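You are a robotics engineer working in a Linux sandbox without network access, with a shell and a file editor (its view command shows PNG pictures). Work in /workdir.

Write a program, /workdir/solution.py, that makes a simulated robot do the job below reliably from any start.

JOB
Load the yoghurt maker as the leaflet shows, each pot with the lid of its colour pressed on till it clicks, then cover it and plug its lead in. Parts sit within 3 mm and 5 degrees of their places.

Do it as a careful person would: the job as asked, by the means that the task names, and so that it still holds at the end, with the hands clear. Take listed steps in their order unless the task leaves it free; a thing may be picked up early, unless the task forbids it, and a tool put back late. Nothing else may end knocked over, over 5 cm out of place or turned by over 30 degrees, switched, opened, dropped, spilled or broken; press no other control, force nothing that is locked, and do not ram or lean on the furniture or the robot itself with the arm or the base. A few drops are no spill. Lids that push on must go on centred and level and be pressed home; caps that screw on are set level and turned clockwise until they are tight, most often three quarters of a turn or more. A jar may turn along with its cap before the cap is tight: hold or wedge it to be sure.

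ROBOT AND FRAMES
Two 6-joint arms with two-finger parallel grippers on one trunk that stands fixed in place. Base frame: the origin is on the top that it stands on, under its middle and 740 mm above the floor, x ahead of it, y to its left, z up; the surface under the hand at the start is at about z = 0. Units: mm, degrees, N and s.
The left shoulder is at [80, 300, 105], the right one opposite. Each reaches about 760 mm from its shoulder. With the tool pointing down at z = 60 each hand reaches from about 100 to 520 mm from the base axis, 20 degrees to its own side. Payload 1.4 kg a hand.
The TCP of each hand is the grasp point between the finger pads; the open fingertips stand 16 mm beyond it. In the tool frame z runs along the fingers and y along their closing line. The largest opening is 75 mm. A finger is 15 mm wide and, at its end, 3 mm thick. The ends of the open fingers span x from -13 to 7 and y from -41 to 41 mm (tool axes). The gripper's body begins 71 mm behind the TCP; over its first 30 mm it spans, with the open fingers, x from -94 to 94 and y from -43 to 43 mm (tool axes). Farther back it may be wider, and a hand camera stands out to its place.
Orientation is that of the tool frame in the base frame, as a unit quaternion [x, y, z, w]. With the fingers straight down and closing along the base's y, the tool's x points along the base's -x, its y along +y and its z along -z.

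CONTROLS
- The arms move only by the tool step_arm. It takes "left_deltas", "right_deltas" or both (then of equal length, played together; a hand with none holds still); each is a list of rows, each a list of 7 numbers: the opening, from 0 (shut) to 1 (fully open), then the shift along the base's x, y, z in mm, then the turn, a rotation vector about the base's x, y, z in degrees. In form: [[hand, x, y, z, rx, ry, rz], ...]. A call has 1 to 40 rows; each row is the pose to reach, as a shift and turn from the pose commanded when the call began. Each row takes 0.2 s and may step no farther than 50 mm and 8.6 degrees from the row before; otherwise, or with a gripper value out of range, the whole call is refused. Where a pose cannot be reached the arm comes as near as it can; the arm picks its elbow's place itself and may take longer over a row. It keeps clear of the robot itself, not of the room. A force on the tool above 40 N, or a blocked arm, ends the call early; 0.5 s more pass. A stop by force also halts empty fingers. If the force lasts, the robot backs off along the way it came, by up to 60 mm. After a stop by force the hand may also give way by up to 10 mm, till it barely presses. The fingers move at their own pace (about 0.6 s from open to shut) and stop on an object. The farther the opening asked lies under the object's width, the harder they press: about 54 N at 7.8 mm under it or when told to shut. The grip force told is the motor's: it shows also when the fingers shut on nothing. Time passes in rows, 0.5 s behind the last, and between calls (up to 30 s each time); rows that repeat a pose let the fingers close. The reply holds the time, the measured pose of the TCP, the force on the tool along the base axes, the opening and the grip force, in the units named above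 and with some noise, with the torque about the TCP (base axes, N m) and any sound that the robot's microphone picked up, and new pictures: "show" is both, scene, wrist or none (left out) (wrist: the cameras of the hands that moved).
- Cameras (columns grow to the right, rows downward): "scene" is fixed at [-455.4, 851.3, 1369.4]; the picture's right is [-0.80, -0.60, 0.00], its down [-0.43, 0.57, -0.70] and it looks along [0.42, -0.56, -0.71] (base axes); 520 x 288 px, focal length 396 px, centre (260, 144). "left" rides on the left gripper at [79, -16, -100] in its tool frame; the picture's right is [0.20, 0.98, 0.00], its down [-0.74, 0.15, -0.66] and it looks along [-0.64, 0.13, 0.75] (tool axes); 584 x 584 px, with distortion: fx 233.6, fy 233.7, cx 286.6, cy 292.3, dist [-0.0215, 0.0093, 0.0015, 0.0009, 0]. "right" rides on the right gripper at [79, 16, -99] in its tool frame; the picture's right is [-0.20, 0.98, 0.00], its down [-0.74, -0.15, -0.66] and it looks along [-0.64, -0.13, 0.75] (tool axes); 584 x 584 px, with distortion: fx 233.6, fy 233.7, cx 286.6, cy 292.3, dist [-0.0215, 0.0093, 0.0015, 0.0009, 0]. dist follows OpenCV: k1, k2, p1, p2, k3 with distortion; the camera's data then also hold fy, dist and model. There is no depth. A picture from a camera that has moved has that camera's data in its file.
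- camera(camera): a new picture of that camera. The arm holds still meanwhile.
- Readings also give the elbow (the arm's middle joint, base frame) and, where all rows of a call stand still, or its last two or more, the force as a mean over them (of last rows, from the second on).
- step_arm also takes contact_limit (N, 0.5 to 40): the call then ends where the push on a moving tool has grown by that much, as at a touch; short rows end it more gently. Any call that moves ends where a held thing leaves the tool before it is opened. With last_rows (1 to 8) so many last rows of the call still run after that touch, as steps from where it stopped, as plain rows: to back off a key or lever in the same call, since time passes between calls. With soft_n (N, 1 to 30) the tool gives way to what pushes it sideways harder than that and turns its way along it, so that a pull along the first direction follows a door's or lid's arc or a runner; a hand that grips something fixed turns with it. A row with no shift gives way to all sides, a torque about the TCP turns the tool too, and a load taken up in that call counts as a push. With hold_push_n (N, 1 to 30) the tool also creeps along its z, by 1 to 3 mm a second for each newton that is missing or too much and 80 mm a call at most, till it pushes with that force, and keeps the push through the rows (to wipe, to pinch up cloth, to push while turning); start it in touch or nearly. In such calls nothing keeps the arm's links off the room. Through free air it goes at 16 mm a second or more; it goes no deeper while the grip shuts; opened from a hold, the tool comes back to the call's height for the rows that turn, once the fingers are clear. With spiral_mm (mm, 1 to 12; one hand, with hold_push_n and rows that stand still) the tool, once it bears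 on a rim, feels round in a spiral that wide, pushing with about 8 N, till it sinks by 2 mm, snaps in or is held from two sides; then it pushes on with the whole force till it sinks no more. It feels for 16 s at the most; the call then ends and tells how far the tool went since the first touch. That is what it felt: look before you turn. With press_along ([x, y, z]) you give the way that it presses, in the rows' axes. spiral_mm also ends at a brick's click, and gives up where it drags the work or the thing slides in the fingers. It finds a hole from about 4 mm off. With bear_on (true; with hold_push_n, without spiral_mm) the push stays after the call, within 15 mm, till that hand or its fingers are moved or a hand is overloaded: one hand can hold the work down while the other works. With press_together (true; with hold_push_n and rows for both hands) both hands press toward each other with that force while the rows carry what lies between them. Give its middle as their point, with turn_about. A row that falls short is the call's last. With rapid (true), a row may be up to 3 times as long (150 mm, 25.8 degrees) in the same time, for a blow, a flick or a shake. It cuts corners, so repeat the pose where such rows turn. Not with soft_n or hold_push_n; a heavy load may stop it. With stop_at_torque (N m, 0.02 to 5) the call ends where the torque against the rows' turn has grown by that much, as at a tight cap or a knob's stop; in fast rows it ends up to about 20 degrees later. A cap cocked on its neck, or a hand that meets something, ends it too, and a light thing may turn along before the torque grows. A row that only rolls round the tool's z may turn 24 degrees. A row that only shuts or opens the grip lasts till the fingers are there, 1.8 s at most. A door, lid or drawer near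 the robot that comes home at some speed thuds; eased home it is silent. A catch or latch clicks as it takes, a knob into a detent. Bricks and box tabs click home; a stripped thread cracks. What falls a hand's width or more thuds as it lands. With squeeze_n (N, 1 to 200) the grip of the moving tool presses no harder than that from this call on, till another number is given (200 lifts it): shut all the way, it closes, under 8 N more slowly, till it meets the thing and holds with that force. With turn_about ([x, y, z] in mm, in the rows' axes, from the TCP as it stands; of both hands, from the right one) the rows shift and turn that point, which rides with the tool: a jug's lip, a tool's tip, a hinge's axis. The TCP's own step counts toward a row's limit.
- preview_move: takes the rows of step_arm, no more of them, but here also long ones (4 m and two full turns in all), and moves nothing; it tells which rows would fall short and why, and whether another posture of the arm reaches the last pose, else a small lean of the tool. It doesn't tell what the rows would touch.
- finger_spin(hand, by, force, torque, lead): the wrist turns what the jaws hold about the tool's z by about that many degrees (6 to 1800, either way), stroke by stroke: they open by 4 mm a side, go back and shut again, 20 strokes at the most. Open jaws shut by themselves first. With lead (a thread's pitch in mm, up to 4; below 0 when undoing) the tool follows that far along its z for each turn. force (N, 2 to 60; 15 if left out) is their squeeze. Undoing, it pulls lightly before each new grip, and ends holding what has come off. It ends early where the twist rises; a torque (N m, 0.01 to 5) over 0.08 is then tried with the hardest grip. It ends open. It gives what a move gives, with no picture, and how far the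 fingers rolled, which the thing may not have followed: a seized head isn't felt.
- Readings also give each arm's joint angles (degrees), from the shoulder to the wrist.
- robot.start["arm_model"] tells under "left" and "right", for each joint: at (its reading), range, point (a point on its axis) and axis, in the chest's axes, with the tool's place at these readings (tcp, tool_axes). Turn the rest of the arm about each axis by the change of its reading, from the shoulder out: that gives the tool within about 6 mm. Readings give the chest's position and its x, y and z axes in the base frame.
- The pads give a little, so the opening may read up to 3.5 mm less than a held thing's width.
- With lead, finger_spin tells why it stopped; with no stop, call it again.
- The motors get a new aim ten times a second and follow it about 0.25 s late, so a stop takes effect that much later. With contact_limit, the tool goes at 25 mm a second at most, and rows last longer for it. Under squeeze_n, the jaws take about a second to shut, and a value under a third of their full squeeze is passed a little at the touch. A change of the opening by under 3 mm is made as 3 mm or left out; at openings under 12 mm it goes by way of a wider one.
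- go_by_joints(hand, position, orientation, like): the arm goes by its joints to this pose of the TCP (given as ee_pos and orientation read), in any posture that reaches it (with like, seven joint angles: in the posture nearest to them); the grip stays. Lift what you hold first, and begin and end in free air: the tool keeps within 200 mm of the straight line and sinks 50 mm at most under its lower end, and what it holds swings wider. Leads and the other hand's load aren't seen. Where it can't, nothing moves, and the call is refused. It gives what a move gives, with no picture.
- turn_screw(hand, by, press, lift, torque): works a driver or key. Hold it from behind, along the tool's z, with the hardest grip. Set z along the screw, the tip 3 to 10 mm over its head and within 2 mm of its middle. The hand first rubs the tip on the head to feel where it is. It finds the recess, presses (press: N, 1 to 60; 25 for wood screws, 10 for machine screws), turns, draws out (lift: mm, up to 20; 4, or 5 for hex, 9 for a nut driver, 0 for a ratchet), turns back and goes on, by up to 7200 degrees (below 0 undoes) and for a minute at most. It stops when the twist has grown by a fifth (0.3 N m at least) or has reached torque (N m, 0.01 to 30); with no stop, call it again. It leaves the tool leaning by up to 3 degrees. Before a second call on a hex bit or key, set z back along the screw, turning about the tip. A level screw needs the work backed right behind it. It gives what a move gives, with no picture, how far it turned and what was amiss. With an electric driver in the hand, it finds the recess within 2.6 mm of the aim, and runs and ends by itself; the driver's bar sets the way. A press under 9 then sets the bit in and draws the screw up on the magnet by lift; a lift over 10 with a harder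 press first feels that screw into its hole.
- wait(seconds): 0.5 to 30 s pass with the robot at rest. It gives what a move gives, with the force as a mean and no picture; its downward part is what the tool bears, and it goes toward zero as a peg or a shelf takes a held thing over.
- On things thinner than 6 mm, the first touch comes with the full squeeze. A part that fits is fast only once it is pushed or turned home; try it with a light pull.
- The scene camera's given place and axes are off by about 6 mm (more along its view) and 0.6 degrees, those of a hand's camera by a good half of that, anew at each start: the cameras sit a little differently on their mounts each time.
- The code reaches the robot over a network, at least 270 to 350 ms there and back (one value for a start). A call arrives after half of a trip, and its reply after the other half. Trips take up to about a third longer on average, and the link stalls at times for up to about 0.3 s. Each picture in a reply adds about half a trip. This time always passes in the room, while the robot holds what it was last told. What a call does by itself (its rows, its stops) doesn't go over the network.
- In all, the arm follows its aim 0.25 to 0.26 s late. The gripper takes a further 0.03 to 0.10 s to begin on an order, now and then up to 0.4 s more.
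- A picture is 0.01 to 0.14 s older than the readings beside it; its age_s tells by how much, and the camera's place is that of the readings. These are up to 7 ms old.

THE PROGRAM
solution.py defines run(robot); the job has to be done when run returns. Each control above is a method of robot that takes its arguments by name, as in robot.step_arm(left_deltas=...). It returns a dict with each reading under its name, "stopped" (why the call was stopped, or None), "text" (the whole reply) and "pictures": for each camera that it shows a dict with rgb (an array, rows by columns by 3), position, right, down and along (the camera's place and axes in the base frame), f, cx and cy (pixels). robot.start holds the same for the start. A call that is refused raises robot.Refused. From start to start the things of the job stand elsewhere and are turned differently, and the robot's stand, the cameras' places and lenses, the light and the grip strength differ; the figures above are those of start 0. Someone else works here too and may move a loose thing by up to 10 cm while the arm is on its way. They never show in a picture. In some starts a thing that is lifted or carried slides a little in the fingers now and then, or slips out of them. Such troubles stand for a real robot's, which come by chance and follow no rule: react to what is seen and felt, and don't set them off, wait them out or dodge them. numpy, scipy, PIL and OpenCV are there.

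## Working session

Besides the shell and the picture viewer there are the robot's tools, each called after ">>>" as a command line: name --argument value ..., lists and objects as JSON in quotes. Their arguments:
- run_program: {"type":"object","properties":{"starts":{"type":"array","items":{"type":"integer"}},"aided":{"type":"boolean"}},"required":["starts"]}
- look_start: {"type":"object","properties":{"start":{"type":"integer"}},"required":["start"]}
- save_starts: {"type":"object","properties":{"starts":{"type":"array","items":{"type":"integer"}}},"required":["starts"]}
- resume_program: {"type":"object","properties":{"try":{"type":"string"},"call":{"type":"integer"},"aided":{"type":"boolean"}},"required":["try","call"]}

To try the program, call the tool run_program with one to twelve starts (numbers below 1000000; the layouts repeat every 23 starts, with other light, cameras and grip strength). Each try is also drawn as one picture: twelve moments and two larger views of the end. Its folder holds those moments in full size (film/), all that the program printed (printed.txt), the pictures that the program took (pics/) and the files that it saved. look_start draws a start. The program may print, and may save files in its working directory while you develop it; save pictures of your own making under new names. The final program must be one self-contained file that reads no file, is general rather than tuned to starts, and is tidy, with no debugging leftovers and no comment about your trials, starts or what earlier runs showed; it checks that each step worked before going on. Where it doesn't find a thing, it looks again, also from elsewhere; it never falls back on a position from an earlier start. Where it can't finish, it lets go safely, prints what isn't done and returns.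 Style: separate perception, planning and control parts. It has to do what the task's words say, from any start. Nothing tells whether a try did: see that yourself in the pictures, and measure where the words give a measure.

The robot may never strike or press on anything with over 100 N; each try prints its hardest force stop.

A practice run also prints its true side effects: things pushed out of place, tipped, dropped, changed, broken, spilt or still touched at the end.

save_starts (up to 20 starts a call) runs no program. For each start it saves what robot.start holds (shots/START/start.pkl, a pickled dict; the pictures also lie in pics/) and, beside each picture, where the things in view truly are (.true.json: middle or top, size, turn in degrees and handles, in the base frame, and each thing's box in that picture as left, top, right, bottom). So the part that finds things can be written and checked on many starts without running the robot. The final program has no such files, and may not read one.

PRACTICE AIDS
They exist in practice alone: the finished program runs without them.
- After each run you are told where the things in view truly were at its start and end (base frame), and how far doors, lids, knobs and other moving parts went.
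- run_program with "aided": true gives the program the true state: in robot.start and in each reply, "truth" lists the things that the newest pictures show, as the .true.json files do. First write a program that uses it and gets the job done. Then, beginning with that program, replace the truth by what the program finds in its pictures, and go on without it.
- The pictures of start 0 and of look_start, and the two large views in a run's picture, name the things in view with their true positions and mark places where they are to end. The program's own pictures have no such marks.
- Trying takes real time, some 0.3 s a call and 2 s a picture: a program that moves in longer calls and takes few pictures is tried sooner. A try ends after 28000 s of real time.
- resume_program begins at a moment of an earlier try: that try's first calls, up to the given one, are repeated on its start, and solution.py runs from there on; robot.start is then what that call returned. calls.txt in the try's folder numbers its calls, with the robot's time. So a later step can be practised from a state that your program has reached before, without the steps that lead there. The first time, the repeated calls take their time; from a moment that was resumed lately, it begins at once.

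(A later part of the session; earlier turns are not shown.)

```bash
cd /workdir && cat src/70_control.py src/75_handle.py
```

```text
# =============================================================================
# Control: moving soft arms precisely
# =============================================================================

def read_pose(reply, name):
    pose = shift(*reply[name + "_ee_pos"])
    pose[:3, :3] = Rotation.from_quat(reply[name + "_orientation"]).as_matrix()
    return pose


def stated_mount(reply, name):
    picture = reply["pictures"][name]
    camera = shift(*picture["position"])
    camera[:3, :3] = Rotation.from_matrix(np.transpose([picture[axis] for axis in ("right", "down", "along")])).as_matrix()
    return inverse(read_pose(reply, name)) @ camera


class Arm:
    """One arm. It is told true poses, and corrects what its soft joints leave over."""
    ROW_SHIFT, ROW_TURN, CALL_ROWS = 46.0, 8.0, 40
    TOUCH, BLOCKED = 5.0, 14.0

    def __init__(self, robot, name):
        self.robot, self.name = robot, name
        self.linkage = Linkage(name)
        self.calibration = Calibration(self.linkage)
        self.calibration.mount = stated_mount(robot.start, name)
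        self.note(robot.start)
        self.aim, self.asked_opening = self.read, FULL_OPENING
        self.load = None        # the held thing, posed in the tool frame
        self.snapped = False    # whether a snap was heard since this was last reset
        self.held_off = False   # whether the robot cut the last move short to keep clear of itself

    def note(self, reply):
        self.reply, self.read = reply, read_pose(reply, self.name)
        self.joints = self.linkage.joints(self.read)
        self.opening = reply[self.name + "_grip_width"]
        self.force = np.array(reply[self.name + "_ft_force"])

    @property
    def tool(self):
        return self.calibration.tool(self.joints)

    def view(self):
        """What the hand camera shows. Pictures lag, so each is taken in a call of its own, with the arm at rest."""
        for _ in range(0 if self.name in self.reply.get("pictures", {}) else 3):
            before = self.read
            self.send([self.aim], look=True)
            if length(difference(before, self.read)[:3]) < 2.5:
                break
        return View(self.reply["pictures"][self.name], self.calibration.mount, self.tool, self.opening)

    def as_read(self, pose):
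        return self.linkage.forward(self.calibration.joints(pose))

    def deltas(self, start, aims, opening):
        return {self.name + "_deltas": [[opening / FULL_OPENING, *map(float, difference(start, aim))] for aim in aims]}

    def may_follow(self, path, opening):
        """Whether the robot would find the arm clear of itself all along a path of true poses."""
        reply = self.robot.preview_move(**self.deltas(self.aim, map(self.as_read, path), opening))
        return "would meet" not in reply["text"]

    def send(self, aims, look=False):
        """Play aims as rows."""
        poses = [self.aim]
        for aim in aims:
            poses += line(poses[-1], aim, self.ROW_SHIFT, self.ROW_TURN)
        for first in range(1, len(poses), self.CALL_ROWS):
            part = poses[first:first + self.CALL_ROWS]
            self.note(self.robot.step_arm(**self.deltas(poses[first - 1], part, self.asked_opening),
                                          show="wrist" if look else "none"))
            text, stopped = self.reply["text"], self.reply["stopped"]
            self.snapped |= bool(re.search(r"heard.*(snap|click)", text))
            self.held_off = "would meet" in text
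            fell_short = re.search(rf"out of reach[^(]*\b{len(part)}\b", text)
            self.aim = self.read if stopped or self.held_off or fell_short else part[-1]
            if stopped:
                raise Trouble(f"the {self.name} arm was stopped")
            if self.held_off:
                return

    def follow(self, path):
        """Move through true poses, leaving the joints' lag as it comes."""
        aims = [self.as_read(pose) for pose in path]
        for _ in range(4):
            self.send(aims + aims[-1:])
            miss = difference(self.read, aims[-1])
            if length(miss[:3]) < 24 and length(miss[3:]) < 6:
                return
            nearest = int(np.argmin([length(difference(self.read, aim)[:3]) for aim in aims]))
            self.aim, aims = self.read, aims[nearest + 2:] or aims[-1:]
        raise Trouble(f"the {self.name} hand does not get to where it should")

    def nudge(self, pose):
        """Move straight to a true pose nearby, keeping up the lead that the aim has now."""
        change = difference(self.read, self.as_read(pose))
        if length(change[3:]) < 0.9:
            change[3:] = 0
        aim = moved(self.aim, change)
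        self.send(line(self.aim, aim, 12) + [aim])

    def settle(self, pose, within=0.7, rise=4.0, tries=5):
        """Nudge the tool until the readings put it straight over or under the pose."""
        for _ in range(tries):
            miss = difference(self.tool, pose)
            if length(miss[:2]) < within and abs(miss[2]) < rise and length(miss[3:]) < 1.3:
                return
            self.nudge(raised(pose, -miss[2]) if abs(miss[2]) < rise else pose)
            if self.force[2] > self.BLOCKED + 6:
                raise Trouble(f"the {self.name} hand met something")

    def sink(self, shaft, beyond=0.0):
        """Feel down a shaft to its foot, or that much beyond. Returns the height at which the tool stopped."""
        for _ in range(40):
            height = self.tool[2, 3] - shaft.pose[2, 3]
            if height < 0.8 - beyond or self.force[2] > (self.TOUCH if height < 6 else self.BLOCKED):
                break
            self.nudge(shaft.at(max(height - np.clip(height / 2, 2.5, 6), -beyond)))
            if self.held_off:
                break
        return self.tool[2, 3] - shaft.pose[2, 3]

    def lead(self):
        """How far the motors' aim is ahead of the joints."""
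        return self.linkage.joints(self.aim) - self.joints

    def short_of(self, goal, way):
        return float((goal[:3, 3] - self.tool[:3, 3]) @ way)

    def bear(self, goal, way, force, lead):
        """Push along a way with a force beyond that of the given lead, keeping in line with the goal."""
        joints = self.calibration.joints(shift(*(-self.short_of(goal, way) * way)) @ goal)
        aim = self.linkage.forward(joints + lead + self.linkage.give(joints, force * way))
        self.send(line(self.aim, aim, 6) + [aim] * 2)

    def set_opening(self, opening):
        self.asked_opening = opening
        self.send([self.aim] * 3)

    def holds(self, kind):
        return self.asked_opening == 0 and abs(self.opening - GRIPS[kind].width) < 4


# =============================================================================
# Control: handling things
# =============================================================================

class Handler:
    """Takes things and sets them down, checking each move by eye and by feel."""

    def __init__(self, arms, scene, planner):
        self.arms, self.scene, self.planner = arms, scene, planner
        self.way_back = None    # the shaft from which the held thing came

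    def go(self, arm, end, then=()):
        opening = arm.opening if arm.load else arm.asked_opening
        arm.follow(self.planner.route(arm, end, opening, arm.load) + list(then))

    def park(self, arm):
        if apart(arm.tool[:3, 3], rest_pose(arm)[:3, 3]) > 30:
            self.go(arm, rest_pose(arm))

    def travel(self, arm, end, opening=None, then=()):
        """Go to a pose at the height of travel, with the other arm out of the way, and look."""
        for other in self.arms:
            if other is not arm:
                self.park(other)
        if opening is not None:
            arm.asked_opening = opening
        self.go(arm, end, then)
        return arm.view()

    def descend(self, arm, shaft, height, opening=None):
        return self.travel(arm, shaft.top, opening, shaft.between(shaft.height, min(height, shaft.height)))

    def look_at(self, place, arm=None):
        view = self.travel(*self.planner.lookout(place, arm), FULL_OPENING)
        self.scene.take_in(view)
        for thing in self.scene.loose:
            if apart(thing.place, place) < 40 and thing.error > 5:
                self.scene.confirm(view, thing, 12)

    def inspect(self, move):
        """Hover over a thing and measure it and its neighbours. False if it is not there."""
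        view = self.travel(move.arm, move.pick.top, move.pick.opening or FULL_OPENING)
        self.scene.take_in(view)
        if move.thing in self.scene.loose and self.scene.confirm(view, move.thing, 8):
            return True
        self.scene.forget(move.thing)
        return False

    def is_allowed(self, move):
        try:
            path = self.planner.route(move.arm, move.pick.top, move.pick.opening)[::-3][:30][::-1]
        except Trouble:
            return False
        return move.arm.may_follow(path + [raised(move.pick.pose, -3)], move.pick.opening)

    def vetted(self, arm, plan):
        """The best move that plan() gives, leaving out any that the robot would not let this hovering arm make."""
        for _ in range(8):
            move = plan()
            if move is None or move.arm is not arm:
                break
            if self.is_allowed(move):
                return move
            self.planner.shun(move)
        return None

    def close_in(self, move):
        """Come down near a thing and measure it again. Returns the shaft to it."""
        arm, thing, shaft = move.arm, move.thing, move.pick
        hold, top = inverse(thing.pose) @ shaft.pose, thing.place[2] + HEIGHT[thing.kind]
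        near = max(top + 45 - shaft.pose[2, 3], top + 10 - (shaft.pose @ arm.calibration.mount)[2, 3])
        if not self.scene.confirm(self.descend(arm, shaft, near, shaft.opening), thing, 5):
            raise Trouble(f"the {thing.name} is no longer where it was")
        shaft = replace(shaft, pose=thing.pose @ hold)
        arm.settle(shaft.at(top + 22 - shaft.pose[2, 3]), within=1.0)
        return shaft

    def grip(self, arm, shaft, kind):
        """Sink to the foot of a shaft and shut the fingers on what is there."""
        if arm.sink(shaft) > 6:
            raise Trouble(f"the fingers met something on their way to the {kind}")
        arm.set_opening(0)
        if not arm.holds(kind):
            raise Trouble(f"the fingers missed the {kind}")

    def pick_up(self, move, lift=60.0):
        arm, thing = move.arm, move.thing
        shaft = self.close_in(move)
        self.grip(arm, shaft, thing.kind)
        arm.load, self.way_back = replace(thing, pose=pose_in_hand(arm.tool, thing)), shaft
        self.scene.lifted(thing)
        arm.nudge(shaft.at(20))
        arm.follow(shaft.between(30, min(lift, shaft.height)))
        self.check_load(arm)

    def check_load(self, arm):
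        """Measure how the held thing sits in the fingers. Returns the picture, and the thing in the base frame."""
        view = arm.view()
        if not arm.holds(arm.load.kind):
            raise Trouble(f"the {arm.load.name} has slipped out of the fingers")
        measure_load(view, arm.load)
        return view, replace(arm.load, pose=view.tool @ arm.load.pose)

    def let_go(self, arm, shaft):
        """Open the fingers, rise from the thing and look."""
        arm.set_opening(GRIPS[arm.load.kind].release)
        arm.load = None
        arm.nudge(raised(arm.tool, 22))
        arm.follow(shaft.between(35, max(35.0, min(65.0, shaft.height))))
        return arm.view()

    def set_down(self, arm, shaft):
        """Stand the held thing on the table at the foot of a shaft."""
        self.descend(arm, shaft, 30)
        self.check_load(arm)
        arm.settle(shaft.at(15), within=3.0)
        if arm.sink(shaft, beyond=20) > 15:
            raise Trouble(f"something is in the way of the {arm.load.name}")
        thing = replace(arm.load, pose=arm.tool @ arm.load.pose, error=4.0)
        thing.pose = standing(thing.place * [1, 1, 0], bearing(thing.pose[:, 0]))
        self.scene.loose.append(thing)
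        self.let_go(arm, shaft)

    def stage(self, move):
        """Take a thing to a free place."""
        arm = move.arm
        self.pick_up(move)
        shaft = self.planner.drop_site(arm, arm.load, move.goal)
        if shaft:
            self.travel(arm, shaft.top)
            self.scene.take_in(*self.check_load(arm))
        if not shaft or not self.scene.has_room(arm.load, move.goal):
            shaft = self.way_back
        self.set_down(arm, shaft)

    def drag(self, move):
        """Draw a lid over the table under the shut fingertips."""
        arm, lid = move.arm, move.thing
        shaft = self.close_in(move)
        lead, way = arm.lead(), (move.goal - lid.place) * [1, 1, 0]
        arm.sink(shaft)
        for pose in [shaft.pose] * 2 + line(shaft.pose, shift(*way) @ shaft.pose, 10):
            arm.bear(pose, -UP, DRAG_FORCE, lead)
        arm.bear(pose, -UP, 0, lead)
        lid.pose, lid.error = shift(*(0.85 * way)) @ lid.pose, 12.0
        arm.follow(line(arm.tool, raised(arm.tool, 50)))
        self.look_at(lid.place, arm)

    def find_maker_again(self, arm, held=None, doubt=5.0):
        """Measure the maker from where the hand is; if it has been moved, look for it."""
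        if not self.scene.track_maker(arm.view(), held, doubt):
            raise Trouble("the maker is not where it was")

    def turn_maker(self, angle, home):
        """Turn the empty maker by one stroke, and bring it back towards its home place."""
        move = self.planner.stroke(angle)
        arm, maker = move.arm, move.thing
        self.travel(arm, move.pick.top, GRIPS["maker"].approach)
        self.find_maker_again(arm, doubt=8)
        shaft = self.planner.stroke(angle).pick
        hold = inverse(maker.pose) @ shaft.pose
        self.descend(arm, shaft, 45)
        self.find_maker_again(arm)
        shaft = replace(shaft, pose=maker.pose @ hold)
        arm.settle(shaft.at(25), within=1.0)
        self.grip(arm, shaft, "maker")
        hold, end = inverse(maker.pose) @ arm.tool, standing((*home[:2], maker.place[2]), bearing(maker.pose[:, 0]) + angle)
        for _ in range(2):
            arm.nudge(raised(maker.pose, 4) @ hold)
        for pose in line(maker.pose, end, 20, 12):
            arm.nudge(raised(pose, 4) @ hold)
        maker.pose = standing((*(arm.tool @ inverse(hold))[:2, 3], end[2, 3]), bearing((arm.tool @ inverse(hold))[:, 0]))
        arm.follow([maker.pose @ hold])
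        arm.set_opening(GRIPS["maker"].release)
        arm.follow(self.planner.way_up(arm, hand_balls(arm, arm.opening)))
        self.find_maker_again(arm, doubt=12)

    def bring(self, arm, seat, entry):
        """Carry the held thing to over its seat in the maker. Returns the shaft to the seat."""
        def plan():
            for drop in (0, 4):     # what is held low down falls the last bit
                shaft = self.planner.drop_site(arm, arm.load, apply(self.scene.maker.pose, seat + drop * UP))
                if shaft:
                    return shaft
            raise Trouble(f"there is no room to fit the {arm.load.name} in this grip")

        self.travel(arm, plan().top)
        self.find_maker_again(arm, self.check_load(arm)[1], doubt=8)
        shaft = plan()
        self.descend(arm, shaft, entry + 12)
        return shaft

    def line_up(self, arm, shaft, seat, entry):
        """Steer the held thing by eye to the entry height straight over a seat. Returns the corrected shaft."""
        heading = bearing((shaft.pose @ arm.load.pose)[:, 0])
        for _ in range(3):
            self.find_maker_again(arm, self.check_load(arm)[1])
            shaft = replace(shaft, pose=standing(apply(self.scene.maker.pose, seat), heading) @ inverse(arm.load.pose))
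            miss = difference(shaft.at(entry), arm.tool)
            arm.settle(shaft.at(entry))
            if length(miss[:2]) < 2.5 and miss[2] < 6:
                break
        return shaft

    def insert(self, arm, seat, entry, depth):
        """Lower the held thing to within a depth of its seat, feeling round for the way in if it lands on a rim.

        Returns the shaft to the seat, and the motors' lead in free air.
        """
        shaft = self.bring(arm, seat, entry)
        for x, y in ((0, 0), (0, 0), (2.5, 0), (-2.5, 0), (0, 2.5), (0, -2.5)):
            shaft = self.line_up(arm, shaft, seat + (x, y, 0), entry)
            lead, arm.snapped = arm.lead(), False
            if arm.sink(shaft, beyond=10) < depth:
                return shaft, lead
            arm.bear(shaft.pose, -UP, 0, lead)
            arm.nudge(shaft.at(entry + 4))
        raise Trouble(f"the {arm.load.name} does not go down into its place")

    def press_home(self, arm, shaft, lead):
        """Press the held lid down till it snaps on, and ease off. False if it does not."""
        with suppress(Trouble):     # the snap may come with a stop by force
            for force in range(6, 36, 3):
                if not arm.snapped and arm.force[2] < 34:
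                    arm.bear(shaft.pose, -UP, force, lead)
        arm.bear(shaft.pose, -UP, 0, lead)
        return arm.snapped

    def offer_plug(self, arm, aside):
        """Carry the held plug to just before and over the socket. Returns the tool's pose for the seated plug."""
        def before(gap, height):    # with the nose a little up, for it droops under a push
            return self.scene.maker.pose @ shift(gap, aside, height) @ PLUG_SEAT @ turn(1, -2.5) @ inverse(arm.load.pose)

        arm.follow(sweep(arm.linkage.base, arm.tool, before(PLUG_NOSE + 22, 26), 15, 4))
        for gap, height in ((10, 14), (4, 10)):
            if not self.scene.track_socket(*self.check_load(arm)):
                raise Trouble("the socket is not to be seen")
            if lean(before(0, 0) @ DOWN) > 8:
                raise Trouble("the plug has swung round in the fingers")
            arm.settle(before(PLUG_NOSE + gap, height), within=1.2)
        arm.sink(Shaft(before(PLUG_NOSE + 3, 3.5), np.zeros((1, 3))))
        return before(0, 0)

    def push_plug(self, arm, seated):
        """Slide the plug's nose down into the socket's mouth and push it in till it snaps. False if it does not."""
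        way, lead, goal = -self.scene.maker.pose[:3, 0], arm.lead(), raised(seated, 3.5)

        def push(force, rock=(0, 0, 0)):
            """Bear on the plug, giving way to the socket in height and keeping it straight."""
            nonlocal goal
            if not arm.snapped:
                askew = difference(arm.tool, seated)[3:]
                goal = moved(goal, np.r_[0, 0, np.clip(arm.force[2] / 6, -1, 1), 0.5 * askew])
                arm.bear(moved(goal, np.r_[0, 0, 0, self.scene.maker.pose[:3, :3] @ rock]), way, force, lead)

        arm.snapped, depths = False, []
        for force in (1, 3, 6):
            arm.bear(goal, way, force, lead)
            depths.append(-arm.short_of(seated, way))
        for _ in range(10):
            if arm.force[2] > arm.TOUCH + 1 or arm.tool[2, 3] < seated[2, 3] - 3 or -arm.short_of(seated, way) > depths[2] + 2:
                break
            goal = raised(goal, -1.5)
            arm.bear(goal, way, 6, lead)
        with suppress(Trouble):     # the snap may come with a stop by force
            for force in range(9, 25, 3):
                push(force)
            if -arm.short_of(seated, way) > depths[1] + 10:     # the nose is in, not on the face
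                for force in (27, 30, 33):
                    push(force)
                for rock in ((0, 3, 0), (0, -3, 0), (0, 0, 3), (0, 0, -3)):
                    push(15)
                    push(30, rock)
        for force in range(0, -25, -4):
            arm.bear(goal, way, force, lead)
            if arm.snapped or arm.short_of(seated, way) > PLUG_NOSE + 2:
                break
        return arm.snapped

    def recover(self):
        """After trouble: rise clear, with the fingers open unless they still hold their load."""
        for arm in self.arms:
            if arm.load and not arm.holds(arm.load.kind):
                self.scene.hints.append(arm.tool[:3, 3] * [1, 1, 0])
                arm.load = None
            if not arm.load and arm.asked_opening == 0 and arm.opening > 3:
                arm.set_opening(min(FULL_OPENING, arm.opening + 14))
            if not arm.load or arm.load.kind != "plug":
                balls = np.vstack([hand_balls(arm, arm.opening), load_balls(arm.load)])
                arm.follow(self.planner.way_up(arm, balls))

    def put_back(self):
        """Return whatever is held to where it came from."""
        for arm in self.arms:
            if arm.load:
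                self.set_down(arm, self.way_back)
```

```bash
cd /workdir && cat src/80_job.py
```

```text
# =============================================================================
# The job
# =============================================================================

# As the leaflet shows: plain in the middle, then damson, then quince, which starts by the socket.
LEAFLET = [("white", 0), ("purple", 2), ("purple", 4), ("purple", 6), ("yellow", 1), ("yellow", 3), ("yellow", 5)]

# Stances (outward swing, radius, height, tilt) of a first and a second round of pictures.
SURVEYS = [[(40, 200, 250, 20), (-5, 200, 250, 20), (-50, 200, 250, 20), (-60, 170, 170, 3), (0, 190, 170, 3), (60, 190, 170, 3)],
           [(25, 330, 240, 30), (-25, 330, 240, 30), (-70, 260, 220, 20), (60, 190, 170, 3)]]


class Job:
    TRIES = 5

    def __init__(self, robot):
        self.robot = robot
        self.arms = [Arm(robot, "left"), Arm(robot, "right")]
        self.scene = Scene()
        self.planner = Planner(self.scene, self.arms)
        self.handler = Handler(self.arms, self.scene, self.planner)
        self.shots = {}

    def steps(self):
        """The steps in their order, as (description, method, arguments)."""
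        return ([("find the things", self.survey, ()), ("turn the socket towards the plug", self.face_socket, ())]
                + [(f"put a {colour} pot in well {well}", self.load_pot, (colour, well)) for colour, well in LEAFLET]
                + [(f"press a {colour} lid on the pot in well {well}", self.lid_pot, (colour, well)) for colour, well in LEAFLET]
                + [("put the cover on", self.put_cover_on, ()), ("plug the lead in", self.plug_in, ())])

    def survey(self):
        """Look round with both hands, calibrate the arms and map the table."""
        stances = SURVEYS[bool(self.shots)]
        for arm in self.arms:
            taken = []
            for swing, *rest in stances:
                self.handler.go(arm, stance(arm, -swing * arm.linkage.side, *rest))
                taken.append((arm.view(), arm.joints))
            arm.calibration.mount = measure_mount([view for view, _ in taken])
            for view, joints in taken:
                view.remount(arm.calibration.mount)
                self.shots[view] = arm.calibration, joints
        maker = calibrate_by_survey(self.shots)
        if maker is None:
            raise Trouble("the maker is not to be seen")
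        self.scene.maker = Thing("maker", "white", maker)
        for view in self.shots:
            self.scene.take_in(view)
        self.shots.clear()

    def search(self, kind, colour, found):
        """Look where the thing was, behind the maker and all over the table, till found() gives something."""
        known = [thing.place for thing in self.scene.loose if (thing.kind, thing.colour) == (kind, colour)]
        maker = self.scene.maker.place
        behind = maker + 90 * unit(bearing(maker - self.planner.nearest_arm(maker).linkage.base))
        sweeps = [(arm.linkage.base + radius * unit(swing * arm.linkage.side), arm)
                  for arm in self.arms for radius, swing in ((450, 0), (450, 40), (300, 75), (420, -35), (280, -70), (620, 10))]
        places = [(place, None) for place in self.scene.hints[-2:][::-1] + known[:3] + [behind]] + sweeps
        self.scene.hints = []
        result = found()
        while not result and places:
            self.handler.look_at(*places.pop(0))
            result = found()
        if not result:
            raise Trouble(f"no {Thing(kind, colour, np.eye(4)).name} is to be found within reach")
        return result

    def fetch(self, kind, colour, seat):
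        """Get a thing into the hand that can fit it, by way of other places if need be. Returns that arm."""
        def next_move(things):
            return self.planner.next_move(things, apply(self.scene.maker.pose, seat))

        actions = {"fit": self.handler.pick_up, "stage": self.handler.stage, "drag": self.handler.drag}
        for _ in range(10):
            for arm in self.arms:
                if arm.load:
                    return arm
            move = self.search(kind, colour, lambda: next_move(self.scene.of_kind(kind, colour)))
            try:
                if self.handler.inspect(move):
                    move = self.handler.vetted(move.arm, partial(next_move, [move.thing]))
                    if move:
                        actions[move.action](move)
            except Trouble:
                self.planner.shun(move)
                raise
        raise Trouble(f"the {kind} could not be fetched")

    def find_plug(self):
        return self.search("plug", "dark", lambda: max(self.scene.of_kind("plug", "dark"), default=None,
                                                       key=lambda plug: plug.support))

    def face_socket(self):
        """While the maker is empty and light, turn it if the plug could not be pushed into its socket otherwise."""
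        self.handler.look_at(self.find_plug().place)
        maker, home = self.scene.maker, self.scene.maker.place.copy()
        left = self.planner.maker_turn(self.find_plug())
        for _ in range(10):
            if abs(left) < 7:
                return
            before = bearing(maker.pose[:, 0])
            self.handler.turn_maker(left / math.ceil(abs(left) / 45), home)
            left -= wrap(bearing(maker.pose[:, 0]) - before)
        raise Trouble("the maker does not turn")

    def fitted(self, arm, shaft, seat):
        """Let go of the thing in its seat, and see that it stays there."""
        part = replace(arm.load, pose=seat)
        if not self.scene.admit(self.handler.let_go(arm, shaft), part):
            raise Trouble(f"the {part.name} is not in its place")

    def load_pot(self, colour, well):
        seat = WELLS[well] + WELL_FLOOR * UP
        arm = self.fetch("pot", colour, seat)
        shaft, _ = self.handler.insert(arm, seat, DECK - WELL_FLOOR + 10, depth=8)
        self.fitted(arm, shaft, standing(seat))

    def lid_pot(self, colour, well):
        seat = WELLS[well] + LID_SEAT * UP
        arm = self.fetch("lid", colour, seat)
        shaft, lead = self.handler.insert(arm, seat, WELL_FLOOR + HEIGHT["pot"] - LID_SEAT + 8, depth=7)
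        if not self.handler.press_home(arm, shaft, lead):
            raise Trouble("the lid does not click")
        self.fitted(arm, shaft, standing(seat))

    def put_cover_on(self):
        seat = DECK * UP
        arm = self.fetch("cover", "green", seat)
        shaft, _ = self.handler.insert(arm, seat, LID_SEAT + HEIGHT["lid"] - DECK + 10, depth=3.5)
        self.fitted(arm, shaft, standing(seat))

    def plug_in(self):
        arm = next((arm for arm in self.arms if arm.load), None)
        if arm is None:
            plug = self.find_plug()
            move = self.planner.plugging(plug, self.scene.maker.pose)
            move = move and self.handler.inspect(move) and self.planner.plugging(plug, self.scene.maker.pose)
            if not move:
                raise Trouble("the plug cannot be taken")
            self.handler.pick_up(move, lift=40)
            arm = move.arm
        for aside in (0, -2.5, 2.5, -5, 5):
            seated = self.handler.offer_plug(arm, aside)
            if self.handler.push_plug(arm, seated):
                break
        else:
            raise Trouble("the plug does not click in")
        balls = hand_balls(arm, GRIPS["plug"].release)
        shaft = shaft_over(arm, seated, balls, self.planner.ceiling, 0) or Shaft(seated, np.zeros((1, 3)))
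        self.fitted(arm, shaft, PLUG_SEAT)

    def quietly(self, action, *arguments):
        """Carry out an action. Returns the trouble that it ran into, or None."""
        try:
            action(*arguments)
        except (Trouble, self.robot.Refused) as trouble:
            return trouble
        return None

    def attempt(self, action, arguments):
        """Try a step, and again after trouble. Returns the last trouble if it never works."""
        for _ in range(self.TRIES):
            trouble = self.quietly(action, *arguments)
            if trouble is None:
                break
            self.quietly(self.handler.recover)
            self.quietly(self.handler.put_back)
        return trouble

    def run(self):
        steps = self.steps()
        for index, (description, action, arguments) in enumerate(steps):
            trouble = self.attempt(action, arguments)
            if trouble:
                print(f"Could not {description}: {trouble}.")
                print("Not done: " + "; ".join(step[0] for step in steps[index:]) + ".")
                self.quietly(self.handler.put_back)
                break
        else:
            print("The maker is loaded, covered and plugged in.")
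        for arm in self.arms:
            self.quietly(self.handler.park, arm)


def run(robot):
    Job(robot).run()
```

```bash
cd /workdir && cat src/10_head.py src/20_geometry.py; cat tmp/p0.py; cat mk; cat exp/dev.py
```

```text
"""Load a yoghurt maker with seven pots, lid them, cover it and plug it in.

The file has five parts: geometry, perception, planning, control and the job.
Units are mm, degrees and N. Poses are 4 x 4 matrices in the base frame.
"""
import math
import re
from contextlib import suppress
from dataclasses import dataclass, replace
from functools import cache, partial
from itertools import product

import cv2
import numpy as np
from scipy import ndimage
from scipy.optimize import least_squares
from scipy.spatial.transform import Rotation


class Trouble(Exception):
    """A step did not work out as it should."""


# =============================================================================
# Geometry: poses and the arms' kinematics
# =============================================================================

def turn(axis, angle):
    """Pose that turns about the x (0), y (1) or z (2) axis."""
    c, s = math.cos(math.radians(angle)), math.sin(math.radians(angle))
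    i, j = (axis + 1) % 3, (axis + 2) % 3
    pose = np.eye(4)
    pose[i, i], pose[i, j], pose[j, i], pose[j, j] = c, -s, s, c
    return pose


def shift(x, y, z):
    pose = np.eye(4)
    pose[:3, 3] = x, y, z
    return pose


def twist(vector):
    """Pose from a shift and a rotation vector."""
    pose = shift(*vector[:3])
    pose[:3, :3] = cv2.Rodrigues(np.radians(np.asarray(vector[3:], float)))[0]
    return pose


def untwist(pose):
    return np.r_[pose[:3, 3], Rotation.from_matrix(pose[:3, :3]).as_rotvec(degrees=True)]


def inverse(pose):
    return np.linalg.inv(pose)


def apply(pose, points):
    return np.asarray(points, float) @ pose[:3, :3].T + pose[:3, 3]


def difference(start, end):
    """Shift and rotation vector from one pose to another, in base axes."""
    return np.r_[end[:3, 3] - start[:3, 3], untwist(end @ inverse(start))[3:]]


def moved(pose, change):
    """The inverse of difference."""
    result = twist(np.r_[0, 0, 0, change[3:]]) @ pose
    result[:3, 3] = pose[:3, 3] + change[:3]
    return result


def line(start, end, step=25.0, swing=4.5):
    """Poses along a straight move, without its start."""
    change = difference(start, end)
    count = max(1, math.ceil(length(change[:3]) / step), math.ceil(length(change[3:]) / swing))
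    return [moved(start, change * (index + 1) / count) for index in range(count)]


def sweep(centre, start, end, step=30.0, swing=5.5):
    """Poses along a move that swings round an upright axis, without its start."""
    first, last = bearing(start[:3, 3] - centre), bearing(end[:3, 3] - centre)
    local = inverse(standing(centre, first)) @ start
    change = difference(local, inverse(standing(centre, last)) @ end)
    travel = length(change[:3]) + math.radians(abs(last - first)) * length(local[:2, 3])
    count = max(1, math.ceil(travel / step), math.ceil((length(change[3:]) + abs(last - first)) / swing))
    return [standing(centre, first + (last - first) * part) @ moved(local, change * part)
            for part in np.arange(1, count + 1) / count]


def raised(pose, height):
    return shift(0, 0, height) @ pose


def length(vector):
    return float(np.linalg.norm(vector))


def apart(one, other):
    """Level distance between two places."""
    return math.hypot(one[0] - other[0], one[1] - other[1])


def bearing(vector):
    return math.degrees(math.atan2(vector[1], vector[0]))


def unit(angle):
    """Level unit vector(s) of a bearing."""
    a = np.radians(angle)
    return np.stack([np.cos(a), np.sin(a), np.zeros_like(a)], -1)


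def wrap(angle, period=360.0):
    return (angle + period / 2) % period - period / 2


def lean(pose):
    """Angle between a pose's z axis and the vertical."""
    return math.degrees(math.acos(np.clip(pose[2, 2], -1, 1)))


def standing(place, yaw=0.0):
    return shift(*place) @ turn(2, yaw)


DOWN = np.diag([-1.0, 1.0, -1.0, 1.0])
UP = np.array([0.0, 0.0, 1.0])


def hand_pose(place, heading, tilt, roll=0.0):
    """Fingers down, leant by tilt towards heading; the camera trails behind."""
    return standing(place, heading) @ turn(1, -tilt) @ turn(2, roll) @ DOWN


class Linkage:
    """The six moving joints of one arm."""
    LOW = np.array([-148.0, -88, 25, -88, 2, -118])     # the readings of a straighter elbow are not to be trusted
    HIGH = np.array([173.0, 118, 175, 88, 178, 118])
    STIFFNESS = np.array([170, 200, 200, 16, 14, 8.7])      # N m per radian
    SHOULDER, UPPER, FORE, RISE, WRIST = (20, 0, 105), 264.0, 245.0, 60.0, 74.0
    TOOL = np.array([44.0, 0.0, 166.3])

    def __init__(self, name):
        self.side = 1 if name == "right" else -1
        self.base = np.array([60.0, -300.0 * self.side, 0.0])

    def frames(self, q):
        """Poses at the shoulder, elbow, forearm's end, wrist and tool."""
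        s = self.side
        shoulder = standing(self.base, s * q[0]) @ shift(*self.SHOULDER) @ turn(1, q[1])
        elbow = shoulder @ shift(0, 0, self.UPPER) @ turn(1, q[2] - 90)
        fore = elbow @ shift(self.FORE, 0, self.RISE) @ turn(1, q[3] - 90)
        wrist = fore @ shift(0, 0, -self.WRIST) @ turn(0, s * (90 - q[4])) @ turn(2, -s * q[5]) @ DOWN
        return shoulder, elbow, fore, wrist, wrist @ shift(*self.TOOL)

    def forward(self, q):
        return self.frames(q)[-1]

    def joints(self, pose):
        """Joint angles for a tool pose, whatever their limits; with a straight elbow if it is too far."""
        wrist = pose[:3, 3] - pose[:3, :3] @ self.TOOL - self.base
        swing = bearing(wrist)
        m = turn(2, -swing) @ pose @ DOWN
        pitch = math.atan2(m[0, 2], m[2, 2])
        x = math.hypot(wrist[0], wrist[1]) - self.SHOULDER[0] + self.WRIST * math.sin(pitch)
        z = wrist[2] - self.SHOULDER[2] + self.WRIST * math.cos(pitch)
        fore = math.hypot(self.FORE, self.RISE)
        cosine = np.clip((x * x + z * z - self.UPPER ** 2 - fore ** 2) / (2 * self.UPPER * fore), -1, 1)
        bend = math.acos(cosine)
        q2 = math.atan2(x, z) - math.atan2(fore * math.sin(bend), self.UPPER + fore * cosine)
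        q3 = bend + math.atan2(self.RISE, self.FORE)
        q5 = math.pi / 2 + self.side * math.asin(np.clip(m[1, 2], -1, 1))
        q6 = -self.side * math.atan2(m[1, 0], m[1, 1])
        return np.degrees([self.side * math.radians(swing), q2, q3, pitch - q2 - q3 + math.pi, q5, q6])

    def room(self, q):
        """How far the joints are from their nearest limit."""
        return min((q - self.LOW).min(), (self.HIGH - q).min())

    def give(self, q, force):
        """How far the motors have to lead the soft joints for the tool to exert a force."""
        tool = self.forward(q)[:3, 3]
        levers = np.array([self.forward(q + step)[:3, 3] - tool for step in np.degrees(np.eye(6) / 1000)])
        return np.degrees(levers @ force / self.STIFFNESS)


from dev1 import *
sys.path.insert(0,'tmp'); from lay import layout
ex=pickle.load(open('runs/011_start1/cal.pkl','rb'))
OFF=np.array(eval(os.environ.get('OFF','0,0,0')),float)
class FA:
    def __init__(s,n):
        s.name=n; s.linkage=Linkage(n); s.calibration=Calibration(s.linkage); s.calibration.mount=ex['mount'][n=='right']; s.tool=stance(s,-60*s.linkage.side,190,175,3)
CO=dict(quince='yellow',damson='purple',plain='white')
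def scene_of(s):
    S=Scene()
    for t in layout(s):
        n=t['name'].split(); P=np.r_[t['centre'][:2],0]+OFF
        if 'maker' in n: S.maker=Thing('maker','white',standing(apply(standing(P,t['yaw']+180),[-9.5,-4.2,0]),t['yaw']+180))
        elif 'lid' in n: S.loose.append(Thing('lid',n[0],standing(P),2,2))
        elif 'pot' in n: S.loose.append(Thing('pot',CO[n[0]],standing(P),2,2))
        elif 'cover' in n: S.loose.append(Thing('cover','green',standing(P),2,2))
    m=S.maker
    pl=standing((227,430,0),180) if s==12 else standing(m.place+(72,186,0),135) if s in(7,9,13,14,21,22) else standing((277,-71 if s in (18,20) else -120,0),180)
    pl=shift(*OFF)@pl if s not in(7,9,13,14,21,22) else pl
    S.loose.append(Thing('plug','dark',pl,2,2)); S.bare[:]=(GRID[...,0]>0)&(GRID[...,0]<700)&(abs(GRID[...,1])<500)
    return S
def desc(a,p): 
    return f"t{lean(p@DOWN):.0f}/{wrap(bearing(np.cross(p[:3,1],UP))-bearing(p[:3,3]-a.linkage.base)):.0f}"
def sim(s,S=None):
    S=S or scene_of(s); A=[FA('left'),FA('right')]; P=Planner(S,A); out=[]; t0=time.time()
    plug=S.of_kind('plug','dark')[0]
    try: ang=P.maker_turn(plug)
    except Trouble as e: ang=0; out.append('NOTURN')
    out.append(f'turn{ang}')
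    n=math.ceil(abs(ang)/45)
    for i in range(n):
        try: m=P.stroke(ang/n); out.append(f's{m.cost:.1f}')
        except Trouble: out.append('NOSTROKE')
        S.maker.pose=S.maker.pose@turn(2,ang/n)
    def go(a,sh,op,load=None):
        try: P.route(a,sh.top,op,load)
        except Trouble: out.append('NOROUTE')
        a.tool=sh.top
    for kind,z,L in (('pot',WELL_FLOOR,LEAFLET),('lid',LID_SEAT,LEAFLET),('cover',DECK,[('green',0)])):
        for c,w in L:
            seat=WELLS[w]+z*UP; goal=apply(S.maker.pose,seat); tag=''
            if not S.of_kind(kind,c): continue
            for k in range(5):
                m=P.next_move(S.of_kind(kind,c),goal)
                if m is None: out.append(f'{tag}NONE:{kind}{c}{[t.place[:2] for t in S.of_kind(kind,c)]}'); break
                go(m.arm,m.pick,75)
                if m.action=='drag': m.thing.pose=standing(m.thing.place+.85*(m.goal-m.thing.place)); tag+='D'; continue
                load=replace(m.thing,pose=pose_in_hand(m.pick.pose,m.thing)); S.lifted(m.thing); d=P.drop_site(m.arm,load,m.goal); go(m.arm,d,54,load)
                if m.action=='fit':
                    S.fitted.append(replace(m.thing,pose=standing(seat))); out.append(f'{tag}{lean(m.pick.pose@DOWN):.0f}'+(f'({m.cost:.0f})' if m.cost>7 else '')); break
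                m.thing.pose=standing(m.goal); S.loose.append(m.thing); tag+=f'{m.arm.name[0]}{lean(m.pick.pose@DOWN):.0f}>'
        out.append('|')
    m=P.plugging(plug,S.maker.pose); out.append(f'plug {m.arm.name[0]} {desc(m.arm,m.pick.pose)} c{m.cost:.1f}' if m else 'NOPLUG')
    print(s,' '.join(out),f'{time.time()-t0:.0f}s',flush=True)
if __name__=='__main__':
    for s in map(int,sys.argv[1:]): sim(s)
#!/bin/bash
# ./mk            -> dev build;  ./mk RUN FIRST LAST -> dev build that resumes at step FIRST
cd /workdir; python3 build.py exp/dev.py $EXTRA
if [ -n "$1" ]; then sed -i "s/^RESUME=None/RESUME=('$1',$2,${3:-99})/" solution.py; grep -m1 "STEP $2 " runs/$1/trace.txt; fi
import pickle,sys,os,copy,traceback,time as _time
np.set_printoptions(precision=1,suppress=True,linewidth=200)
RESUME=None
class Rec:
    def __init__(s,r,n=0): s.r=r; s.start=r.start; s.Refused=r.Refused; s.n=n; s.t=0; s.now=r.start.get('truth') or []; s.log=[]
    def __getattr__(s,n):
        def f(**k):
            o=getattr(s.r,n)(**k); s.n+=1; s.t=o.get('time_s',s.t); s.now=o.get('truth') or s.now
            x=[l for l in o['text'].split('\n') if not l.startswith(('left_','right_','time_s','chest','stops so far','every row')) and 'joints allow a turn' not in l]
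            if x and x!=['taken']: T('!',' | '.join(x)[:230])
            s.log.append((s.n,{a:b for a,b in o.items() if a not in('pictures','text')})); return o
        return f
REC=None; TR=[]; VIEWS=[]; JOB=None
def T(*a): TR.append(f'{REC.n} {REC.t:.0f}s '+' '.join(str(round(x,2)) if isinstance(x,float) else str(x) for x in a))
def tru(kind,near):
    nm={'pot':'yoghurt pot','lid':'lid','cover':'cover','plug':'plug','maker':'maker'}[kind]
    c=[t for t in REC.now if t['name'].endswith(nm)]
    if not c: return None
    t=min(c,key=lambda t:length(np.array(t['centre'])-near)); P=np.array(t['centre'],float)
    if kind=='maker': return apply(standing(P*[1,1,0],t['yaw']+180),[-9.5,-4.2,0]),wrap(t['yaw']+180)
    return P-[0,0,HEIGHT[kind]/2],t['tilt']
def wrapm(cls,name,after):
    old=getattr(cls,name)
    def f(self,*a,**k):
        r=old(self,*a,**k); after(self,r,*a,**k); return r
    setattr(cls,name,f)
FITS=[]
_fe=fit_edges
def fit_edges(*a,**k):
    f=_fe(*a,**k); FITS.append(f); del FITS[:-400]; return f
fs=lambda n=1:' '.join(f'{f.share:.2f}/{f.count}' for f in FITS[-n:])
def dsc(a,p): return f"t{lean(p@DOWN):.0f}/{wrap(bearing(np.cross(p[:3,1],UP))-bearing(p[:3,3]-a.linkage.base)):.0f}"
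def onview(a,v):
    if len(REC.log)>1 and a.name+'_ee_pos' in REC.log[-2][1]:
        d=length(np.subtract(REC.log[-1][1][a.name+'_ee_pos'],REC.log[-2][1][a.name+'_ee_pos']))
        if d>.5 and (not VIEWS or VIEWS[-1]['n']!=REC.n): T(' drift',d)
    S=JOB.scene; VIEWS.append(dict(n=REC.n,arm=a.name,pic={k:x for k,x in v.picture.items() if k!='rgb'},mount=v.mount,tool=v.tool,opening=v.opening,load=copy.deepcopy(a.load),maker=copy.deepcopy(S.maker),fitted=copy.deepcopy(S.fitted),loose=copy.deepcopy(S.loose),truth=REC.now,by=sys._getframe(3).f_code.co_name))
wrapm(Arm,'view',onview)
wrapm(Scene,'confirm',lambda s,r,v,t,d:T(' confirm',t.name,r,t.place,fs(),tru(t.kind,t.place)))
_tm=Scene.track_maker
def tm(s,*a):
    del FITS[:]; r=_tm(s,*a); f=max(FITS,key=lambda f:f.count*f.share); T(' maker',r,s.maker.place,bearing(s.maker.pose[:,0]),f'{f.share:.2f}/{f.count} n{len(FITS)}',tru('maker',s.maker.place)); return r
Scene.track_maker=tm
wrapm(Scene,'track_socket',lambda s,r,*a:T(' socket',r,apply(s.maker.pose,[133,0,0]),fs(2)))
wrapm(Scene,'admit',lambda s,r,v,p:T(' admit',r,fs(),FITS[-1].pose[:3,3]-s.on_maker(p).place,tru(p.kind,s.on_maker(p).place)))
_ml=measure_load
def measure_load(v,l):
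    del FITS[:]; _ml(v,l); FITS[1:]=[best_fit(FITS[1:] or FITS)]
def onload(s,r,a):
    G=inverse(a.load.pose); T(' load',apply(G,[0,0,9]),'pitch',lean(G@DOWN),'lean',lean(r[1].pose),r[1].place,fs(2),'w',a.opening,tru(a.load.kind,r[1].place))
wrapm(Handler,'check_load',onload)
wrapm(Arm,'sink',lambda a,r,sh,**k:T(' sink',float(r),'off',difference(sh.pose,a.tool)[:2],'F',a.force))
wrapm(Arm,'bear',lambda a,r,g,w,F,l:T('  bear',F,difference(g,a.tool),a.force,a.snapped))
wrapm(Planner,'next_move',lambda s,m,t,g:T('plan',len(t),*((m.action,m.arm.name,m.thing.name,m.thing.place,dsc(m.arm,m.pick.pose),m.goal,float(m.cost)) if m else ())))
wrapm(Planner,'maker_turn',lambda s,r,p:T('turn',r,p.place,bearing(p.pose[:,0])))
wrapm(Planner,'lookout',lambda s,r,p,a=None:T('lookout',p))
wrapm(Job,'survey',lambda s,r:T('survey',s.scene.maker.place,[a.calibration.offsets for a in s.arms],' '.join(f'{t.colour[0]}{t.kind[:2]}{t.support:.1f}@{t.place[0]:.0f},{t.place[1]:.0f}' for t in s.scene.loose)))
def onq(s,r,action,*a):
    if r: T('TROUBLE',action.__name__,r); print(REC.n,action.__name__,a if action.__name__!='park' else '',str(r)[:100])
wrapm(Job,'quietly',onq)
_att=Job.attempt; STATES={}
def att(self,action,args):
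    i=[(s[1].__name__,s[2]) for s in _steps(self)].index((action.__name__,args)); T('STEP',i,action.__name__,args,f'cpu{_time.process_time():.0f}')
    STATES[i]=pickle.dumps(dict(n=REC.n,scene={k:([vars(t) for t in v] if k in('loose','fitted') else vars(v) if k=='maker' and v else v) for k,v in vars(self.scene).items()},arms=[(a.calibration.offsets,a.calibration.mount,a.aim,a.asked_opening) for a in self.arms]))
    return _att(self,action,args)
Job.attempt=att; _steps=Job.steps
def run(robot):
    global REC,JOB
    REC=Rec(robot)
    if RESUME:
        st=pickle.loads(pickle.load(open(f'/workdir/runs/{RESUME[0]}/states.pkl','rb'))[RESUME[1]]); REC.n=st['n']
        REC.start=dict(robot.start,pictures={h:dict(position=[0,0,0],right=[1,0,0],down=[0,1,0],along=[0,0,1]) for h in('left','right')})
    JOB=Job(REC)
    if RESUME:
        for k,v in st['scene'].items(): setattr(JOB.scene,k,[Thing(**t) for t in v] if k in('loose','fitted') else Thing(**v) if k=='maker' else v)
        for a,(o,m,aim,op) in zip(JOB.arms,st['arms']): a.calibration.adopt(o); a.calibration.mount=m; a.aim=aim; a.asked_opening=op; a.reply=dict(a.reply,pictures={})
        Job.steps=lambda s:_steps(s)[RESUME[1]:RESUME[2]]
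    try: JOB.run()
    except Exception: print(traceback.format_exc()[-900:])
    finally:
        open('trace.txt','w').write('\n'.join(TR)+'\n'); pickle.dump(STATES,open('states.pkl','wb'))
        pickle.dump(([{k:(vars(x) if isinstance(x,Thing) else [vars(t) for t in x] if k in('loose','fitted') else x) for k,x in v.items()} for v in VIEWS],REC.log),open('views.pkl','wb'))
        print('calls',REC.n,'time',REC.t,'cpu',round(_time.process_time()))
```

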